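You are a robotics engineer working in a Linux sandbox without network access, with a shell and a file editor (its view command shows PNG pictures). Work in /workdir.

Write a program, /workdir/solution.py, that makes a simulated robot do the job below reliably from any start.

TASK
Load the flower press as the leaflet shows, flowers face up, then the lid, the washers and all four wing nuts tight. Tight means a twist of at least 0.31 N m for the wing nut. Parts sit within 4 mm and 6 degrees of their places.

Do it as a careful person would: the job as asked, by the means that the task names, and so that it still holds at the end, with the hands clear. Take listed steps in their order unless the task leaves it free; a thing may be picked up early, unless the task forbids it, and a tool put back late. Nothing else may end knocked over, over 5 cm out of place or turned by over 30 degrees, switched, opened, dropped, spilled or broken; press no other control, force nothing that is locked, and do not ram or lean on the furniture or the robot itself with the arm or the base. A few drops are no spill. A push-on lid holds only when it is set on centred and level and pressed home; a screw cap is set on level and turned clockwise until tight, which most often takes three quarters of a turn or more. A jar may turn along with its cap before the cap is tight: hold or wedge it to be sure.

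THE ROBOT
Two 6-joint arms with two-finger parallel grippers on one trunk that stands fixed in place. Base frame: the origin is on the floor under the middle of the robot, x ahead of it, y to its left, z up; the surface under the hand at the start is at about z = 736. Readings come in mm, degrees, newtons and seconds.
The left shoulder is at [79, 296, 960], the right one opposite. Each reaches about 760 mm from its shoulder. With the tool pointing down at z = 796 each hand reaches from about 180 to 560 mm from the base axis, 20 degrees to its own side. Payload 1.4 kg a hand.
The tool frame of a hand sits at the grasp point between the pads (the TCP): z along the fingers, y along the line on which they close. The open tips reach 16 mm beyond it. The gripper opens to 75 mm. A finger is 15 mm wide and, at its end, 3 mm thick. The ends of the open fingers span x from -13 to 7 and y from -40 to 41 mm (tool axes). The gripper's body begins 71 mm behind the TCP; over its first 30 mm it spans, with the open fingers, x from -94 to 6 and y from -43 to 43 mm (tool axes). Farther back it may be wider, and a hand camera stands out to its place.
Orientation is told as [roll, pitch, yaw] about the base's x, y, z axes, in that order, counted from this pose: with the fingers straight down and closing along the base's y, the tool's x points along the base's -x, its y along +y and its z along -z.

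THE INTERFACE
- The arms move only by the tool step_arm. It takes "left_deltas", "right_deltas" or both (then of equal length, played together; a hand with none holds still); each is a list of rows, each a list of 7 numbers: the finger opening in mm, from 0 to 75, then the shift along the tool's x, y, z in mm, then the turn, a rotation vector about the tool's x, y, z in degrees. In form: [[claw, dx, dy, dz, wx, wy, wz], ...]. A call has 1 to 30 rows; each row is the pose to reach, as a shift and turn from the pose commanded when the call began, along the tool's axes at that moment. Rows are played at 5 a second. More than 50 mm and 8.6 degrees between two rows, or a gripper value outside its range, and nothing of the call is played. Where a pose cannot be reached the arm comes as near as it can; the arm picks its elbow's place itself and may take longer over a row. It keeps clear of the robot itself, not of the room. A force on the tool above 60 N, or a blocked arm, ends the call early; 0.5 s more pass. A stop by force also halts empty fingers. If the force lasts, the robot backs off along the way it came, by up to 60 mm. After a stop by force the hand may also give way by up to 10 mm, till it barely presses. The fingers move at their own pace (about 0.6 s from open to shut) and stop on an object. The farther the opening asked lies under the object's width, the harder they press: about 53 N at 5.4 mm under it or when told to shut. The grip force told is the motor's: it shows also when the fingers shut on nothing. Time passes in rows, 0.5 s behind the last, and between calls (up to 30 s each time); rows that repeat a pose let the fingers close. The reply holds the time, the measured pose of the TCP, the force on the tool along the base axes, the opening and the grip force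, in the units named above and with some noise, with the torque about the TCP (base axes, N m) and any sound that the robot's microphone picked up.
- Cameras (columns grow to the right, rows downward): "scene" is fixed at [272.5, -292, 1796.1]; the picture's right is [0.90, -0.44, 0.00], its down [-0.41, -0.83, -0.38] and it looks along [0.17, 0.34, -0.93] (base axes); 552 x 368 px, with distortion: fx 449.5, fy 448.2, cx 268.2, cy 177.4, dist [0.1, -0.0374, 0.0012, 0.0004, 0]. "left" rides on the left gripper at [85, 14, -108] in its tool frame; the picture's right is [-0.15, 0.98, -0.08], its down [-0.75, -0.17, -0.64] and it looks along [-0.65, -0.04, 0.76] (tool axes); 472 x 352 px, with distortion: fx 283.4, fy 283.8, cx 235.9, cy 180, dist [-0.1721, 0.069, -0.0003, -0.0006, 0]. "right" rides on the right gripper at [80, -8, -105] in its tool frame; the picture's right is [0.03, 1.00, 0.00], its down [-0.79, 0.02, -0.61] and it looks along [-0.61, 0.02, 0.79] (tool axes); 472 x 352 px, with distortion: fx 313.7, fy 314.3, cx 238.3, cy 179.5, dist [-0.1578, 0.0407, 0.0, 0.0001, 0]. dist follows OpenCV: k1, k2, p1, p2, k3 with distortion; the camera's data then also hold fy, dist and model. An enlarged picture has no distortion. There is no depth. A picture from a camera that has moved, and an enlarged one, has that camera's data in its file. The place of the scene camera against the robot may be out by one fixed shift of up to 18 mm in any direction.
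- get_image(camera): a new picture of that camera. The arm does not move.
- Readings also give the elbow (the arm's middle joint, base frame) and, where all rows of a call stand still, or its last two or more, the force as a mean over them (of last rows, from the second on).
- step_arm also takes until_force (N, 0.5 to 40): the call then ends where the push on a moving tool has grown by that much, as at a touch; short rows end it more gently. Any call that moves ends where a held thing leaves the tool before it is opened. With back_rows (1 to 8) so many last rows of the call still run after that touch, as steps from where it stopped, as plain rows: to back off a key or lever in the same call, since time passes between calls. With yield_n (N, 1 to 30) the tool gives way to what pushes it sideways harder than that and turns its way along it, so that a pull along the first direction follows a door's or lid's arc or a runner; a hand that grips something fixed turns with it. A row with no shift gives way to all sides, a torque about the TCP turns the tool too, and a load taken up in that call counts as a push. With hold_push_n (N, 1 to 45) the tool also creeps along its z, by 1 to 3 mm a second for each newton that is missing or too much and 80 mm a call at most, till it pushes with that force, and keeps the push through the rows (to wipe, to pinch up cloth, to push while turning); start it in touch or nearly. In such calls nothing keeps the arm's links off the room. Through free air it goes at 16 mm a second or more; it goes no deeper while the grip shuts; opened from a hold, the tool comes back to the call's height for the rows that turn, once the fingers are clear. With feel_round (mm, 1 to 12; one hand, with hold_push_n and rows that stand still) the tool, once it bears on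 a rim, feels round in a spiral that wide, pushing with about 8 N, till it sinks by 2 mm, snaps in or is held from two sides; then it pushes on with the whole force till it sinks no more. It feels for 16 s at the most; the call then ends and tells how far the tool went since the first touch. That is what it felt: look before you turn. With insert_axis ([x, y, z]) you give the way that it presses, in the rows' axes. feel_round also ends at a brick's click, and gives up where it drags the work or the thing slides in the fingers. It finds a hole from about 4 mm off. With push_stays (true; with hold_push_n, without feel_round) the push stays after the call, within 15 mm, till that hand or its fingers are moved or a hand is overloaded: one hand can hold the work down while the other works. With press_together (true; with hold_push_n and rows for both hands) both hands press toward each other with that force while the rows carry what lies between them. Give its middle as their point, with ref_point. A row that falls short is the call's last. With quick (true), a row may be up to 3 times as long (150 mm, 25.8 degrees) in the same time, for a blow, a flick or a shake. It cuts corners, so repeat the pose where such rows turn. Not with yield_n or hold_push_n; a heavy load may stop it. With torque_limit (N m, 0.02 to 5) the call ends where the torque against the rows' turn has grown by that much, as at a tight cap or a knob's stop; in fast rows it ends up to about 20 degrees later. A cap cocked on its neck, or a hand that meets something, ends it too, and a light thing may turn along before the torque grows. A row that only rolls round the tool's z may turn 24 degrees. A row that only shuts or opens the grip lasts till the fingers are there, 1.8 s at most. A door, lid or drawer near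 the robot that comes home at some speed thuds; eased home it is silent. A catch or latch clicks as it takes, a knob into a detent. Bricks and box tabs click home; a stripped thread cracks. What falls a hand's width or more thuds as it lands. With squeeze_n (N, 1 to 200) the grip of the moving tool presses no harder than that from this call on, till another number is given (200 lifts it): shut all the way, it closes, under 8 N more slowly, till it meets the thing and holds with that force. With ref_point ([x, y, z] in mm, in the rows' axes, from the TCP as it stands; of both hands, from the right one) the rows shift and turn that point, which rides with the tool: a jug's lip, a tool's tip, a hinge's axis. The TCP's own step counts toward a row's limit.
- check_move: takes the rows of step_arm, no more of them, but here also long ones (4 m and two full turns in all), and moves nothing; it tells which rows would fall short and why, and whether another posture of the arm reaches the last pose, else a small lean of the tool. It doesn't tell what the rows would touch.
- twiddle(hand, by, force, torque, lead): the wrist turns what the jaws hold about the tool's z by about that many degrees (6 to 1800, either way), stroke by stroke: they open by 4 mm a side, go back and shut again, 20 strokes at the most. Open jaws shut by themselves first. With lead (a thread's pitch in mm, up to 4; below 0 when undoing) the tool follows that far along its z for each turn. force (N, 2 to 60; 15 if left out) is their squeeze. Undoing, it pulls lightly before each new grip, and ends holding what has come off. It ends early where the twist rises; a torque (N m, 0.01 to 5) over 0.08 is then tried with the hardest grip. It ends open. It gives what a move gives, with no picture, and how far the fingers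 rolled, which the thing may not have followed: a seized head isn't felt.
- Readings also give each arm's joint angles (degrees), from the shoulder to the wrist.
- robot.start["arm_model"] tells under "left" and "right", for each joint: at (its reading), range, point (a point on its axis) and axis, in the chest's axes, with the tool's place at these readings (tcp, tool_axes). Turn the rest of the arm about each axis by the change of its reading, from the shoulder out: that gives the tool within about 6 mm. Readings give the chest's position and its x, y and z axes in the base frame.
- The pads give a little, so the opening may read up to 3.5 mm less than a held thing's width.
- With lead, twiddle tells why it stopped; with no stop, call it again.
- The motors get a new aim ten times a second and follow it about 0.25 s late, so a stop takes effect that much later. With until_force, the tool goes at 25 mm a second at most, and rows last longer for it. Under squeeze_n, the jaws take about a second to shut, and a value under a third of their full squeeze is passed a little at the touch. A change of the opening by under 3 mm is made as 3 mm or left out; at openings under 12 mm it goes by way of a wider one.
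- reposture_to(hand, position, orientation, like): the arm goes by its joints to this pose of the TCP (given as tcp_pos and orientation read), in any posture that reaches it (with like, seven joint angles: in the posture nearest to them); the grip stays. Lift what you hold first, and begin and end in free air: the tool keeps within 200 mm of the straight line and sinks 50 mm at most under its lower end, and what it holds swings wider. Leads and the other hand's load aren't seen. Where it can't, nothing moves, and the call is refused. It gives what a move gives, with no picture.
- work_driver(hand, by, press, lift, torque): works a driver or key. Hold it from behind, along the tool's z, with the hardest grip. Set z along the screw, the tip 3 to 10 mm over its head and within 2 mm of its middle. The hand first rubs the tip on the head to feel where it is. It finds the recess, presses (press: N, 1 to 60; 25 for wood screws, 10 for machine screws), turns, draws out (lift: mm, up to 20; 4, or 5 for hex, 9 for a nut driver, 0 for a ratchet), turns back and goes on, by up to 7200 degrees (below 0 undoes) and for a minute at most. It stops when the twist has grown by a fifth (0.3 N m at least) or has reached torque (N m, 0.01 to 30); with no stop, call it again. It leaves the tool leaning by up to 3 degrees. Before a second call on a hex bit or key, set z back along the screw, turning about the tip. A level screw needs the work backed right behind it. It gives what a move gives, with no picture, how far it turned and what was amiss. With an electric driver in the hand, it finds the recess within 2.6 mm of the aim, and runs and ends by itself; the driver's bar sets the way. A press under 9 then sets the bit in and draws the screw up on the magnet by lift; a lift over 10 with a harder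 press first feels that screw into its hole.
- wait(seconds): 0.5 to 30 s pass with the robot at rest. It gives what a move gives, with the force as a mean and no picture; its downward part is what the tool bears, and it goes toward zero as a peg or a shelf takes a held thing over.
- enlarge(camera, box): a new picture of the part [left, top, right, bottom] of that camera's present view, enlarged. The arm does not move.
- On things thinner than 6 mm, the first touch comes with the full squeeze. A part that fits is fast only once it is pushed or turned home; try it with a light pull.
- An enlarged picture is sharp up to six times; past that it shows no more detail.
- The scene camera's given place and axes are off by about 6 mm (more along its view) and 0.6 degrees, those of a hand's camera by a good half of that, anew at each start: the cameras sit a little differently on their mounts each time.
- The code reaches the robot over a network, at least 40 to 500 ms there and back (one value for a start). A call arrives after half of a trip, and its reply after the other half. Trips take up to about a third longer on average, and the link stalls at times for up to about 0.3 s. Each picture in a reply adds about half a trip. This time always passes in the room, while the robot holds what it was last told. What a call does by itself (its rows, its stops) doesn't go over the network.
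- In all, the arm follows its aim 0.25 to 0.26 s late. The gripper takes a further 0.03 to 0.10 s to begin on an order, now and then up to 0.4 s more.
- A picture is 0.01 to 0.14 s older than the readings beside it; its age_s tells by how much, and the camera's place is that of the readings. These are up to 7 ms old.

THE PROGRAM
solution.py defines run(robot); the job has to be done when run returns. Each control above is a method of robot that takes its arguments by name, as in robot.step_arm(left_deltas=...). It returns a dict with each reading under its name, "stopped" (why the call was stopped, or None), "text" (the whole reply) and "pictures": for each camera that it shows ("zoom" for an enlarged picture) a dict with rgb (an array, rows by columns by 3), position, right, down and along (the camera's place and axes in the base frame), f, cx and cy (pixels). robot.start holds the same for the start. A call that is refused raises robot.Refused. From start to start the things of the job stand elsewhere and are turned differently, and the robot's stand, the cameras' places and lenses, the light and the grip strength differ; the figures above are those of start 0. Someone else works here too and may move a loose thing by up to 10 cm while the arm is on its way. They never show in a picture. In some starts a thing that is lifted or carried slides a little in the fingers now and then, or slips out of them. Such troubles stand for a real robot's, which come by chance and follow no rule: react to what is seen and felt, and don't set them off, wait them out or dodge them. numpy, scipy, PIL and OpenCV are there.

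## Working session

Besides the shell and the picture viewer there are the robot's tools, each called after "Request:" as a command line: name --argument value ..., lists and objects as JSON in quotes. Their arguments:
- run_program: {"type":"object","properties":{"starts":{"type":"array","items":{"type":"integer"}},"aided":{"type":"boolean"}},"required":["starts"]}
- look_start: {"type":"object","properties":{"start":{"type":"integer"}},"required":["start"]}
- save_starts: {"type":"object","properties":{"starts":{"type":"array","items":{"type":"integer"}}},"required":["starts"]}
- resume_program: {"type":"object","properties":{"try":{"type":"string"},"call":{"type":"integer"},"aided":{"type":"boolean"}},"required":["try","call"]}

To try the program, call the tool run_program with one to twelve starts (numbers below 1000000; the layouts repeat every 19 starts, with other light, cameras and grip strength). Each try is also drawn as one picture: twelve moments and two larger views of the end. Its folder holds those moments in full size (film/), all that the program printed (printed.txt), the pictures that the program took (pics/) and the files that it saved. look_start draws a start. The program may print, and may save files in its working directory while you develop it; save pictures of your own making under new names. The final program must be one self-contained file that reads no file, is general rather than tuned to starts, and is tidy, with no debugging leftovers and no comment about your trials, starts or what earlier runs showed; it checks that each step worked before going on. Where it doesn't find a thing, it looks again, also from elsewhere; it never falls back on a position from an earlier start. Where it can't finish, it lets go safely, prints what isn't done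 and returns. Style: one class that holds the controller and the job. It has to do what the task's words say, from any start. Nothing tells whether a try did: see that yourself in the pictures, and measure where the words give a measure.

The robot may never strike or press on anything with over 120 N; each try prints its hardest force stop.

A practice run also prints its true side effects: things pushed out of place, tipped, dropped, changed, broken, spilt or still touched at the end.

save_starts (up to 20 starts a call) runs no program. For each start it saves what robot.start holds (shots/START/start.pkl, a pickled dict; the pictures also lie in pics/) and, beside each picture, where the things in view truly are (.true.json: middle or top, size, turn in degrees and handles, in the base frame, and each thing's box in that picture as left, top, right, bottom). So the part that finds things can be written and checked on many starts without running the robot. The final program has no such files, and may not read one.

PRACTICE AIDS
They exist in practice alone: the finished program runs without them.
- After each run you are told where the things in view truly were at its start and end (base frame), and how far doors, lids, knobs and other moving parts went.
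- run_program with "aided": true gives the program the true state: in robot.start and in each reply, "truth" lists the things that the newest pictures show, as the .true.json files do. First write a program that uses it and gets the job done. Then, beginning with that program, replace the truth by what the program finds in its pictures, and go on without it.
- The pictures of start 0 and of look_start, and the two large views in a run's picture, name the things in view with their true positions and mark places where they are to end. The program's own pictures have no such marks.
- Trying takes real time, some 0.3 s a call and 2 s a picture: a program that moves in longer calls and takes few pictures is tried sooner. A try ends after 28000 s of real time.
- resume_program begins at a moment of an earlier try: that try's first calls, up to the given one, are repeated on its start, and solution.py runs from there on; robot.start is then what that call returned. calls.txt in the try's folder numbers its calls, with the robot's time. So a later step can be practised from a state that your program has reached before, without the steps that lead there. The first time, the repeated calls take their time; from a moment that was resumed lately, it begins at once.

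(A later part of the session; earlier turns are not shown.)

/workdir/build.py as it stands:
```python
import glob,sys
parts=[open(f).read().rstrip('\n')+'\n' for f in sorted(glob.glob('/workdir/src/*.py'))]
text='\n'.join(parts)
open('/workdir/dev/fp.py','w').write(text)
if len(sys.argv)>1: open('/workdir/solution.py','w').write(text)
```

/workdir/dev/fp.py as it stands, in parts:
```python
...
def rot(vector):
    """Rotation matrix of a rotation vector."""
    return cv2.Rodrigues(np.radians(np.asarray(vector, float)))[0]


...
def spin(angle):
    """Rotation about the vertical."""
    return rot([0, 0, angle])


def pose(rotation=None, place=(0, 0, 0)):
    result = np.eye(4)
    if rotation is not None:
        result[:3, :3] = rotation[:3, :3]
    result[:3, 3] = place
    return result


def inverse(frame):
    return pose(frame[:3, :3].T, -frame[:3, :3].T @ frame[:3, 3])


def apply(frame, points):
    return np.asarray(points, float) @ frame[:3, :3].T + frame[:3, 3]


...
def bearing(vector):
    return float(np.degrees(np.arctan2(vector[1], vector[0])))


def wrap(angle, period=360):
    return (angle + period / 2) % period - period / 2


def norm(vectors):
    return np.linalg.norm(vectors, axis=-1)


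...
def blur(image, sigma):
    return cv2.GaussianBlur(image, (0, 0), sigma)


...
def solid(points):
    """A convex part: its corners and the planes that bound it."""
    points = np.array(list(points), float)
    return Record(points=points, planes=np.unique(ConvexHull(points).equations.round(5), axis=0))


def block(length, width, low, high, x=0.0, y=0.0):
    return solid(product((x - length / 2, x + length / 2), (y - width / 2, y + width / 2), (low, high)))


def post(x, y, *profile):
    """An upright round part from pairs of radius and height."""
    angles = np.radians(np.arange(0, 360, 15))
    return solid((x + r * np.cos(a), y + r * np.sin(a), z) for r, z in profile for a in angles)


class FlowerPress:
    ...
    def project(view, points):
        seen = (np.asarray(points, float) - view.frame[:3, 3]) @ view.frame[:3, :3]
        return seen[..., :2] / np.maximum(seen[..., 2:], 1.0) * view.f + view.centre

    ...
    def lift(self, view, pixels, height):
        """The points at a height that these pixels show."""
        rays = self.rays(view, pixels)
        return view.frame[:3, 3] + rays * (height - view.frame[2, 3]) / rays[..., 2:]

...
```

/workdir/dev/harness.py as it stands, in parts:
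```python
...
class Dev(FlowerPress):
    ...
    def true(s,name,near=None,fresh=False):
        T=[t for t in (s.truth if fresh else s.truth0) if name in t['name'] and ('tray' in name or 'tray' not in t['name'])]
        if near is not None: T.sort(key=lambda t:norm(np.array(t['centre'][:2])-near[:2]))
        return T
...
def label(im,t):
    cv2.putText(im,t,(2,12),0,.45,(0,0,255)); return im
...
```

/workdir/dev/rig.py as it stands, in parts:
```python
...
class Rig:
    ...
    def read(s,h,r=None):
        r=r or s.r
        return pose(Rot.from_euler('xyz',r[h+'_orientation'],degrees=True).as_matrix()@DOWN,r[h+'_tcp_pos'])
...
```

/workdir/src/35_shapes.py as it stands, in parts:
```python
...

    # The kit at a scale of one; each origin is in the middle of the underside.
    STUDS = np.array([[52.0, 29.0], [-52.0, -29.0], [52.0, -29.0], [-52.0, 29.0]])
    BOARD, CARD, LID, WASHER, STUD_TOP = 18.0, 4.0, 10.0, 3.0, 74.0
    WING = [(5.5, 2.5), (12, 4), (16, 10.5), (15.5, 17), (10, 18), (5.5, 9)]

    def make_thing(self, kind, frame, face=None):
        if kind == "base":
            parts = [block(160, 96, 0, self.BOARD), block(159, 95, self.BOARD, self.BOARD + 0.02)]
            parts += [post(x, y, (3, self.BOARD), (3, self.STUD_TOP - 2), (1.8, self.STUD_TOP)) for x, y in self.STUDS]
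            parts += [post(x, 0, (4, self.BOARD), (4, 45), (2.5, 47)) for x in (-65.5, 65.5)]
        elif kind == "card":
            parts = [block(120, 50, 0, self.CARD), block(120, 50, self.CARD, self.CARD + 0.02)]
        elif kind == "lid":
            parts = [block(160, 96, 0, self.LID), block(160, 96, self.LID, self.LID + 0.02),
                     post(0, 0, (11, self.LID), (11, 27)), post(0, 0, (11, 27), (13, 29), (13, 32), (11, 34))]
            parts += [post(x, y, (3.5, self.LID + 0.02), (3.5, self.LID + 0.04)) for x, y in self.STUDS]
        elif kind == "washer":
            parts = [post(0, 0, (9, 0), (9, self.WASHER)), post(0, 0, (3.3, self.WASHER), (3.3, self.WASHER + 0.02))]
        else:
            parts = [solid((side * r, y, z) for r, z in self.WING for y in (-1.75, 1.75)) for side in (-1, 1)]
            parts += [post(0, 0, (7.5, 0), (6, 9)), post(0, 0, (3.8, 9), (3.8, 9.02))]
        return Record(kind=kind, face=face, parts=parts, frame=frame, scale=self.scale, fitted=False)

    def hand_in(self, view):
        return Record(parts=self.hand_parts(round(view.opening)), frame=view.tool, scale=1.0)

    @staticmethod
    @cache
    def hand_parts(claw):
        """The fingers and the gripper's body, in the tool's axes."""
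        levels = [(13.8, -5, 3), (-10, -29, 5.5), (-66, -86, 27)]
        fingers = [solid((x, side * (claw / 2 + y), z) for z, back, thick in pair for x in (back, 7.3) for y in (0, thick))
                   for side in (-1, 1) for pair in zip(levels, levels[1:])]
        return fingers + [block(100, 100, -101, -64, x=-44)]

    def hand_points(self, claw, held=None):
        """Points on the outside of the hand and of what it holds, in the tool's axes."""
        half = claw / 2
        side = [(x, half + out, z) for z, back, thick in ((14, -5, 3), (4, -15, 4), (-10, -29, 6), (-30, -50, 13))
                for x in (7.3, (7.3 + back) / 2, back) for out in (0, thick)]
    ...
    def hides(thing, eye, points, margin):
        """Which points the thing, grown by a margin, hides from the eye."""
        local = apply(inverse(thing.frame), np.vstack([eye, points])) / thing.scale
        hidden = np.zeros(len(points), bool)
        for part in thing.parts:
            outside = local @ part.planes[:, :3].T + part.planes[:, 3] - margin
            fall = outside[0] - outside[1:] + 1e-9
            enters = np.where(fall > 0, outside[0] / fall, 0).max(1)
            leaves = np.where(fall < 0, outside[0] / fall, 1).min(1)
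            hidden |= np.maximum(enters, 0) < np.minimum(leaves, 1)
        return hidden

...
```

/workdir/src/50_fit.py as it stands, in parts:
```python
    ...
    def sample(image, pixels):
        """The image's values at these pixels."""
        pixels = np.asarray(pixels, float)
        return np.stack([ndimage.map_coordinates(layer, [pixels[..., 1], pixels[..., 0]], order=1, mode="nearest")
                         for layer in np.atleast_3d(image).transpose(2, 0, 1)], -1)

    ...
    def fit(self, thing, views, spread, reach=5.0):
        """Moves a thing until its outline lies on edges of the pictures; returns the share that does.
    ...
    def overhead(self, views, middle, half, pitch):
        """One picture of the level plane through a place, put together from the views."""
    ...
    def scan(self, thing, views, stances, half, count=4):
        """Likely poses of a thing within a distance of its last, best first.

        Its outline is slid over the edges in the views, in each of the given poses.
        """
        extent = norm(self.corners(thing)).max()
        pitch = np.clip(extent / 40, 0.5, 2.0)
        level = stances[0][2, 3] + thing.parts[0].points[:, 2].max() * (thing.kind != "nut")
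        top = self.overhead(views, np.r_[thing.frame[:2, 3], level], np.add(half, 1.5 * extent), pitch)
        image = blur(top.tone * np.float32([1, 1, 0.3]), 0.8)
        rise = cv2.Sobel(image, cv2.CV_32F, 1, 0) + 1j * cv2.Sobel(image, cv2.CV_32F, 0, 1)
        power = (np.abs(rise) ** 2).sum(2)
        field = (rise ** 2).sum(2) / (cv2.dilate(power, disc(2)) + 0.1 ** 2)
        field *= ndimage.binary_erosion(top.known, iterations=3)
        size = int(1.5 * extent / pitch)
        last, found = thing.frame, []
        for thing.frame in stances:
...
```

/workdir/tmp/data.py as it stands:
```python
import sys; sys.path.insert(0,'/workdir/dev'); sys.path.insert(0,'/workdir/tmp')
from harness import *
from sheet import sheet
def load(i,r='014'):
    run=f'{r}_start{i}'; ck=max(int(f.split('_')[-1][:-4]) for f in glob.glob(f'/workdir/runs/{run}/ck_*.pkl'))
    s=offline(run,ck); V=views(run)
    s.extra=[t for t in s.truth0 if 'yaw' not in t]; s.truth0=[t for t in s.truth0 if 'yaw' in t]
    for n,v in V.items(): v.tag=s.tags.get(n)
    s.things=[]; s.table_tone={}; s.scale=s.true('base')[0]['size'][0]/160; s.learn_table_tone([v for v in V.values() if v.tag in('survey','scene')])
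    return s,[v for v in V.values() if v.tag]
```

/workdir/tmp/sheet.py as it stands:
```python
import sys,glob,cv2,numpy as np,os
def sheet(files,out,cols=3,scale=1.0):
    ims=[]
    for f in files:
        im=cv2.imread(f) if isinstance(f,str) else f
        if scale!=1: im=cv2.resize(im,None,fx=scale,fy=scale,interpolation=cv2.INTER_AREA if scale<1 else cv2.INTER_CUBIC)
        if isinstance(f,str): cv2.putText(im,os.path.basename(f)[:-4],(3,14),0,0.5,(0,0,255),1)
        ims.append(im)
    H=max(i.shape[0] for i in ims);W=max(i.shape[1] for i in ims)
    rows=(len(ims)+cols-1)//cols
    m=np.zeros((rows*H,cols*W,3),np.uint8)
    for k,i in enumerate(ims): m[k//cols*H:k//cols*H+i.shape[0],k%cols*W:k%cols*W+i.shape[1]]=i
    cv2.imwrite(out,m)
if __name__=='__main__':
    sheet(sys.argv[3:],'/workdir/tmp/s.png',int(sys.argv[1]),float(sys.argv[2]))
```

```bash
cd /workdir && python3 - <<'EOF'
p='src/35_shapes.py'; t=open(p).read()
a=t.index('    # The kit at'); b=t.index('    def hand_in')
t=t[:a]+'''    # The kit at a scale of one; each origin is in the middle of the underside.
    STUDS = np.array([[52.0, 29.0], [-52.0, -29.0], [52.0, -29.0], [-52.0, 29.0]])
    BOARD, CARD, LID, WASHER, STUD_TOP = 18.0, 4.0, 9.0, 3.0, 74.0
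    WING = [(5.5, 2), (12, 4), (16, 10), (15.6, 17), (10.5, 18), (5.5, 8.3)]
    TRAY_FLOOR, TRAY_TOP = 3.5, 13.5

    def make_thing(self, kind, frame, face=None):
        if kind == "base":
            parts = [block(159, 95.4, 0, self.BOARD), block(159, 95.4, self.BOARD, self.BOARD + 0.02)]
            parts += [post(x, y, (2.75, self.BOARD), (2.75, 71.5), (1.5, self.STUD_TOP)) for x, y in self.STUDS]
            parts += [post(x, 0, (3.75, self.BOARD), (3.75, 44), (2.2, 45.5)) for x in (-65.2, 65.2)]
        elif kind == "card":
            parts = [block(120, 50, 0, self.CARD), block(120, 50, self.CARD, self.CARD + 0.02)]
        elif kind == "lid":
            parts = [block(160, 96, 0, self.LID), block(160, 96, self.LID, self.LID + 0.02),
                     post(0, 0, (11, self.LID), (11, 27)), post(0, 0, (11, 27), (13, 29), (13, 32), (11, 34))]
            parts += [post(x, y, (3.25, self.LID + 0.02), (3.25, self.LID + 0.04)) for x, y in self.STUDS]
        elif kind == "washer":
            parts = [post(0, 0, (9, 0), (9, self.WASHER))]
            parts += [post(0, 0, (r, self.WASHER), (r, self.WASHER + 0.02)) for r in (4, 8.9)]
        else:
            parts = [post(0, 0, (7.4, 0), (6.1, 9)), post(0, 0, (3.85, 9), (3.85, 9.02))]
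            parts += [solid((side * r, y, z) for r, z in self.WING for y in (-1.5, 1.5)) for side in (-1, 1)]
        return Record(kind=kind, face=face, parts=parts, covers=[], frame=frame, scale=self.scale)

    def make_tray(self, frame, length, width):
        parts = [block(length, width, 0, self.TRAY_FLOOR)]
        for side in (-1, 1):
            parts.append(block(5, width, 0, self.TRAY_TOP, x=side * (length / 2 - 2.5)))
            parts.append(block(length, 5, 0, self.TRAY_TOP, y=side * (width / 2 - 2.5)))
        return Record(kind="tray", parts=[block(length, width, 0, self.TRAY_TOP)], covers=parts, frame=frame, scale=1.0)

'''+t[b:]
t=t.replace("frame=view.tool, scale=1.0)","covers=[], frame=view.tool, scale=1.0)")
t=t.replace("        for part in thing.parts:\n            outside","        for part in thing.parts + thing.covers:\n            outside")
t+='''
    @staticmethod
    def outside(thing, places):
        """How far places lie outside a thing's footprint; below zero within."""
        half = np.abs(np.vstack([part.points for part in thing.parts])[:, :2]).max(0) * thing.scale
        local = (np.asarray(places, float)[..., :2] - thing.frame[:2, 3]) @ spin(bearing(thing.frame[:, 0]))[:2, :2]
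        beyond = np.abs(local) - half
        return norm(np.maximum(beyond, 0)) + np.minimum(beyond.max(-1), 0)

    def middle(self, thing):
        corners = self.corners(thing)
        return apply(thing.frame, (corners.min(0) + corners.max(0)) / 2)
'''
open(p,'w').write(t)
p='src/50_fit.py'; t=open(p).read()
t=t.replace("""        level = stances[0][2, 3] + thing.parts[0].points[:, 2].max() * (thing.kind != "nut")
""","""        level = apply(stances[0], thing.parts[1].points.mean(0))[2]
""")
open(p,'w').write(t)
EOF
cat > src/55_find.py <<'EOF'
    # ------------------------------------------------------------------ finding things

    def find_trays(self, views):
        """The two blue trays, the left one first."""
        top = self.overhead(views, np.array([480, 60, self.table + self.TRAY_TOP]), (320, 580), 2.0)
        blue = blur(top.tone[..., 1] - top.tone[..., 0], 0.7)
        level = 0.6 * np.percentile(blue[top.known], 93)
        found = []
        for contour in cv2.findContours((blue > level).astype(np.uint8), cv2.RETR_EXTERNAL, cv2.CHAIN_APPROX_NONE)[0]:
            box = cv2.minAreaRect(contour)
            if 105 < min(box[1]) and max(box[1]) < 175:
                corners = self.lift(top, cv2.boxPoints(box), self.table + self.TRAY_TOP)
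                frame = pose(spin(wrap(bearing(corners[1] - corners[0]), 90)), np.r_[corners.mean(0)[:2], self.table])
                found.append(self.make_tray(frame, *np.ptp(apply(inverse(frame), corners), axis=0)[:2]))
        return sorted(found, key=lambda tray: -tray.frame[1, 3])

    def stances(self, thing, yaws, tilts=(0,)):
        """Poses in which a thing may rest at its place."""
        place, result = self.middle(thing), []
        ground = self.ground(thing, place)
        for tilt, yaw in product(tilts, yaws):
            for turn in (spin(yaw + half) @ rot([tilt, 0, 0]) for half in (0, 180)[:1 + (tilt > 0)]):
                corners = self.corners(thing) @ turn.T
                middle = (corners.min(0) + corners.max(0)) / 2
                result.append(pose(turn, np.r_[(place - middle)[:2], ground - corners[:, 2].min()]))
        return result

    def ground(self, thing, place):
        """The height at which a thing comes to rest at a place."""
        height = self.table
        for other in self.things:
            if other is not thing and other.kind != thing.kind and self.outside(other, place) < 0:
                if other.kind == "tray":
                    height = max(height, self.table + (self.TRAY_FLOOR if thing.kind == "nut" else self.TRAY_TOP))
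        return height

    def read_face(self, card, views):
        """What a card shows, and whether a flower's head or the fern's tip lies toward the card's +x."""
        top = self.overhead(views, self.middle(card), 70, 1.0)
        x, y = np.mgrid[-54:55:2, -20:21:2].reshape(2, -1)
        pixels = self.project(top, apply(card.frame, np.c_[x, y, 0 * x + self.CARD / 2] * card.scale))
        seen = self.sample(top.known.astype(float), pixels)[:, 0] > 0.99
        x, y, tone = x[seen], y[seen], self.sample(top.tone, pixels[seen])
        paper = np.median(tone, axis=0)
        ink = norm((tone - paper)[:, :2]) > 0.1
        return paper, ink.mean(), x[ink].mean() if ink.any() else 0
EOF
python3 build.py
cat > tmp/a.py <<'EOF'
from data import *
ims=[]
for i in range(10):
    s,V=load(i); k=s.scale; s.scale=.975; W=[v for v in V if v.tag=='survey']; t0=time.time()
    T=s.find_trays(W); s.things=list(T); print(i,[(t.frame[:2,3].round(),round(bearing(t.frame[:,0])),np.ptp(t.parts[0].points,axis=0)[:2].round()) for t in T])
    c=s.make_thing('card',T[0].frame); R=s.scan(c,W,s.stances(c,range(0,180,3)),150,10); print('  ',np.array([r[0] for r in R]))
    ks=[]; out=[]
    for sc,f in R[:7]:
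        c=s.make_thing('card',f); sup=s.fit(c,W,[4,4,.01,.01,.01,4,.04],5); ks.append(c.scale); p,ink,m=s.read_face(c,W)
        tt=min(s.truth0,key=lambda t:norm(np.array(t['centre'])-f[:3,3])+99*('tray' in t['name'])); out.append('%s(%.2f %.2f %.2f %.0f)'%(tt['name'][0],*p[:2],ink,m*np.sign(np.cos(np.radians(tt['yaw']-bearing(f[:,0]))))))
    print('  ',' '.join(sorted(out)[:5]),'k %.3f %.3f'%(k,np.median(ks))); s.scale=np.median(ks)
    for kind,F,h in(('lid',T[1].frame,130),('base',pose(None,[480,(T[0].frame[1,3]+T[1].frame[1,3])/2,s.table]),(200,150))):
        c=s.make_thing(kind,F); R=s.scan(c,W,s.stances(c,range(0,180,3)),h,3); o=[]
        for sc,c.frame in R: sup=s.fit(c,W,[4,4,2,2,2,4],4); o.append('%.2f/%.2f %s'%(sc,sup,(c.frame[:2,3]-s.true(kind)[0]['centre'][:2]).round()))
        print('  ',kind,*o)
EOF
cd tmp; time python3 a.py
```

```text
0 [(array([581., 372.]), -12, array([299., 292.])), (array([ 543., -134.]), -2, array([244., 250.]))]
   [0.74 0.71 0.67 0.65 0.58 0.57 0.56 0.53 0.53 0.53]
   f(-0.08 0.06 0.13 -10) s(0.07 -0.15 0.00 -0) s(0.07 -0.16 0.00 -0) s(0.08 -0.15 0.00 0) s(0.08 -0.15 0.11 -49) k 0.994 1.002
   lid 0.56/0.89 [2. 3.] 0.32/0.56 [ 2. 31.] 0.29/0.42 [-128.   34.]
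   base 0.42/0.82 [-1.  6.] 0.36/0.67 [  58. -218.] 0.24/0.36 [ -75. -187.]
1 [(array([527., 274.]), -3, array([294., 284.])), (array([ 536., -217.]), 17, array([249., 251.]))]
   [0.73 0.72 0.72 0.71 0.68 0.64 0.56 0.56 0.56 0.56]
   d(0.07 0.24 0.22 19) p(-0.05 -0.17 0.22 22) s(0.09 -0.11 0.00 0) s(0.09 -0.11 0.21 -43) s(0.10 -0.11 0.00 0) k 0.938 0.956
   lid 0.64/0.92 [ 6. 14.] 0.31/0.54 [31. 17.] 0.25/0.39 [ 63. -86.]
   base 0.54/0.71 [  11. -187.] 0.33/0.73 [-1. 20.] 0.30/0.47 [  36. -184.]
2 [(array([509., 332.]), -9, array([295., 286.])), (array([ 525., -163.]), -14, array([257., 259.]))]
   [0.5  0.49 0.48 0.48 0.46 0.46 0.45 0.44 0.42 0.41]
   d(0.19 0.23 0.26 18) f(-0.06 0.04 0.16 -5) p(-0.04 -0.39 0.23 22) s(0.16 -0.17 0.00 -0) s(0.17 -0.17 0.00 0) k 1.025 1.042
   lid 0.70/0.81 [10. 18.] 0.27/0.48 [35. -3.] 0.26/0.59 [-42. 230.]
   base 0.45/0.66 [  47. -193.] 0.38/0.78 [-2. 19.] 0.26/0.41 [-5.  1.]
3 [(array([514., 375.]), 6, array([305., 299.])), (array([ 560., -156.]), 14, array([255., 261.]))]
   [0.8  0.77 0.75 0.71 0.7  0.65 0.64 0.55 0.55 0.54]
   d(0.21 0.32 0.23 15) f(-0.08 0.06 0.12 -8) p(-0.03 -0.26 0.23 22) s(0.13 -0.17 0.00 -0) s(0.14 -0.17 0.00 0) k 0.956 0.984
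   lid 0.43/0.82 [ 6. -6.] 0.25/0.43 [  31. -103.] 0.25/0.39 [ -92. -104.]
   base 0.40/0.75 [ 7. -1.] 0.37/0.59 [  71. -225.] 0.24/0.31 [ 250. -148.]
4 [(array([547., 272.]), -9, array([280., 272.])), (array([ 515., -211.]), -1, array([241., 246.]))]
   [0.58 0.58 0.52 0.5  0.48 0.47 0.47 0.46 0.44 0.43]
   d(0.13 0.20 0.27 20) f(-0.08 0.05 0.16 -7) f(-0.08 0.05 0.17 -7) p(-0.05 -0.28 0.22 22) s(0.12 -0.10 0.00 -0) k 1.012 1.018
   lid 0.67/0.86 [-2.  9.] 0.29/0.43 [-129.   20.] 0.27/0.44 [-26.  18.]
   base 0.48/0.63 [  57. -191.] 0.36/0.82 [-5. 11.] 0.24/0.31 [ -42. -156.]
5 [(array([547., 306.]), 9, array([292., 285.])), (array([ 579., -184.]), 11, array([235., 240.]))]
   [0.77 0.72 0.67 0.66 0.65 0.64 0.6  0.54 0.53 0.5 ]
   d(0.12 0.19 0.28 11) f(-0.08 0.00 0.15 -3) p(-0.03 -0.30 0.23 22) s(0.11 -0.21 0.02 -54) s(0.11 -0.22 0.00 0) k 0.938 0.951
   lid 0.60/0.87 [8. 0.] 0.33/0.65 [-123.  210.] 0.31/0.41 [-1. 52.]
   base 0.42/0.74 [4. 4.] 0.30/0.61 [ 134. -205.] 0.25/0.47 [ 57. 196.]
6 [(array([535., 297.]), -4, array([294., 290.])), (array([ 494., -220.]), 0, array([236., 244.]))]
   [0.83 0.78 0.76 0.76 0.59 0.58 0.58 0.53 0.52 0.51]
   d(0.14 0.25 0.28 19) f(-0.10 0.05 0.13 -6) p(-0.04 -0.24 0.22 22) s(0.07 -0.07 0.00 -0) s(0.07 -0.07 0.22 43) k 0.956 0.974
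   lid 0.50/0.87 [-2.  5.] 0.25/0.45 [-17. -14.] 0.24/0.40 [34.  4.]
   base 0.32/0.83 [-3.  6.] 0.23/0.46 [-51. 203.] 0.22/0.45 [-34. 203.]
7 [(array([516., 242.]), 0, array([308., 296.])), (array([ 571., -246.]), 16, array([252., 257.]))]
   [0.55 0.55 0.52 0.51 0.48 0.48 0.46 0.45 0.45 0.44]
   p(-0.04 -0.28 0.21 20) p(-0.04 -0.28 0.28 9) s(0.19 -0.01 0.00 0) s(0.19 -0.01 0.00 0) s(0.19 -0.01 0.09 -50) k 1.019 1.038
   lid 0.46/0.83 [  1. -11.] 0.30/0.42 [-114. -138.] 0.29/0.71 [-73. 133.]
   base 0.43/0.62 [  76. -153.] 0.32/0.86 [ 3. -7.] 0.22/0.28 [ -67. -185.]
8 [(array([524., 309.]), 3, array([302., 295.])), (array([ 566., -211.]), 3, array([239., 244.]))]
   [0.73 0.69 0.67 0.67 0.64 0.59 0.55 0.54 0.53 0.51]
   f(-0.08 0.10 0.07 -13) s(0.11 -0.04 0.00 0) s(0.11 -0.04 0.08 -51) s(0.11 -0.04 0.22 43) s(0.11 -0.05 0.00 -0) k 0.988 1.004
   lid 0.62/0.87 [ -1. -17.] 0.35/0.67 [-129.  143.] 0.30/0.46 [ -50. -134.]
   base 0.44/0.62 [ 126. -170.] 0.42/0.83 [ -1. -11.] 0.29/0.50 [ 68. 210.]
9 [(array([527., 305.]), 5, array([298., 289.])), (array([ 544., -207.]), 11, array([235., 242.]))]
   [0.77 0.76 0.74 0.73 0.65 0.64 0.6  0.57 0.56 0.55]
   d(0.10 0.30 0.24 19) f(-0.08 0.11 0.08 -11) p(-0.02 -0.15 0.22 22) s(0.13 0.02 0.00 -0) s(0.13 0.02 0.00 0) k 0.950 0.969
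   lid 0.47/0.82 [ 3. -8.] 0.28/0.41 [-119.  -46.] 0.27/0.37 [-104. -127.]
   base 0.40/0.60 [  41. -239.] 0.31/0.66 [ 4. -2.] 0.27/0.49 [ 16. 147.]
real	0m31.762s
user	0m32.008s
sys	0m0.144s
```

```bash
cd /workdir
cd tmp; cat > a.py <<'EOF'
from data import *
ims=[]
for i in range(10):
    s,V=load(i)
    for v in V:
        if v.tag=='leaflet' and (i<2 or v.name==('left','right')[i%2]): ims.append(label(v.rgb[::-1,::-1,::-1].copy(),'%d %s'%(i,v.name)))
sheet(ims,'s.png',4,.8)
EOF
python3 a.py
```

```text
(no output)
```

View /workdir/tmp/s.png

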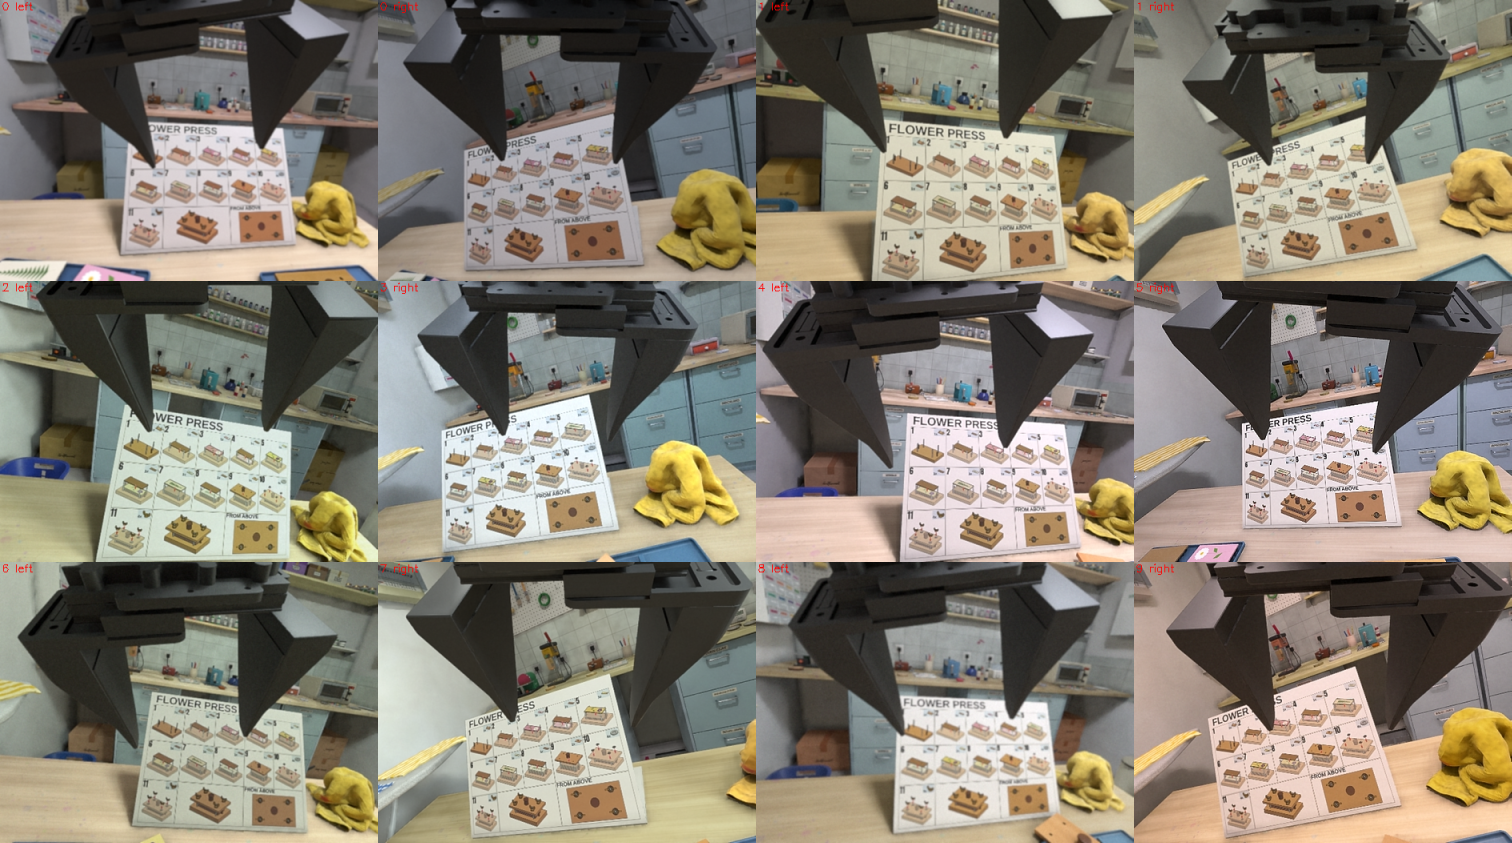

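```bash
cd /workdir && ls && wc -l src/* dev/*.py
```

```text
build.py
cache
dev
pics
runs
shots
solution.py
src
start0
tmp
   119 src/00_head.py
   125 src/10_arm.py
   162 src/20_motion.py
    82 src/30_camera.py
    91 src/35_shapes.py
   210 src/40_calibrate.py
   140 src/50_fit.py
    46 src/55_find.py
   982 dev/fp.py
    82 dev/harness.py
    55 dev/kin.py
    36 dev/kin2.py
    52 dev/rig.py
    32 dev/vis.py
  2214 total
```

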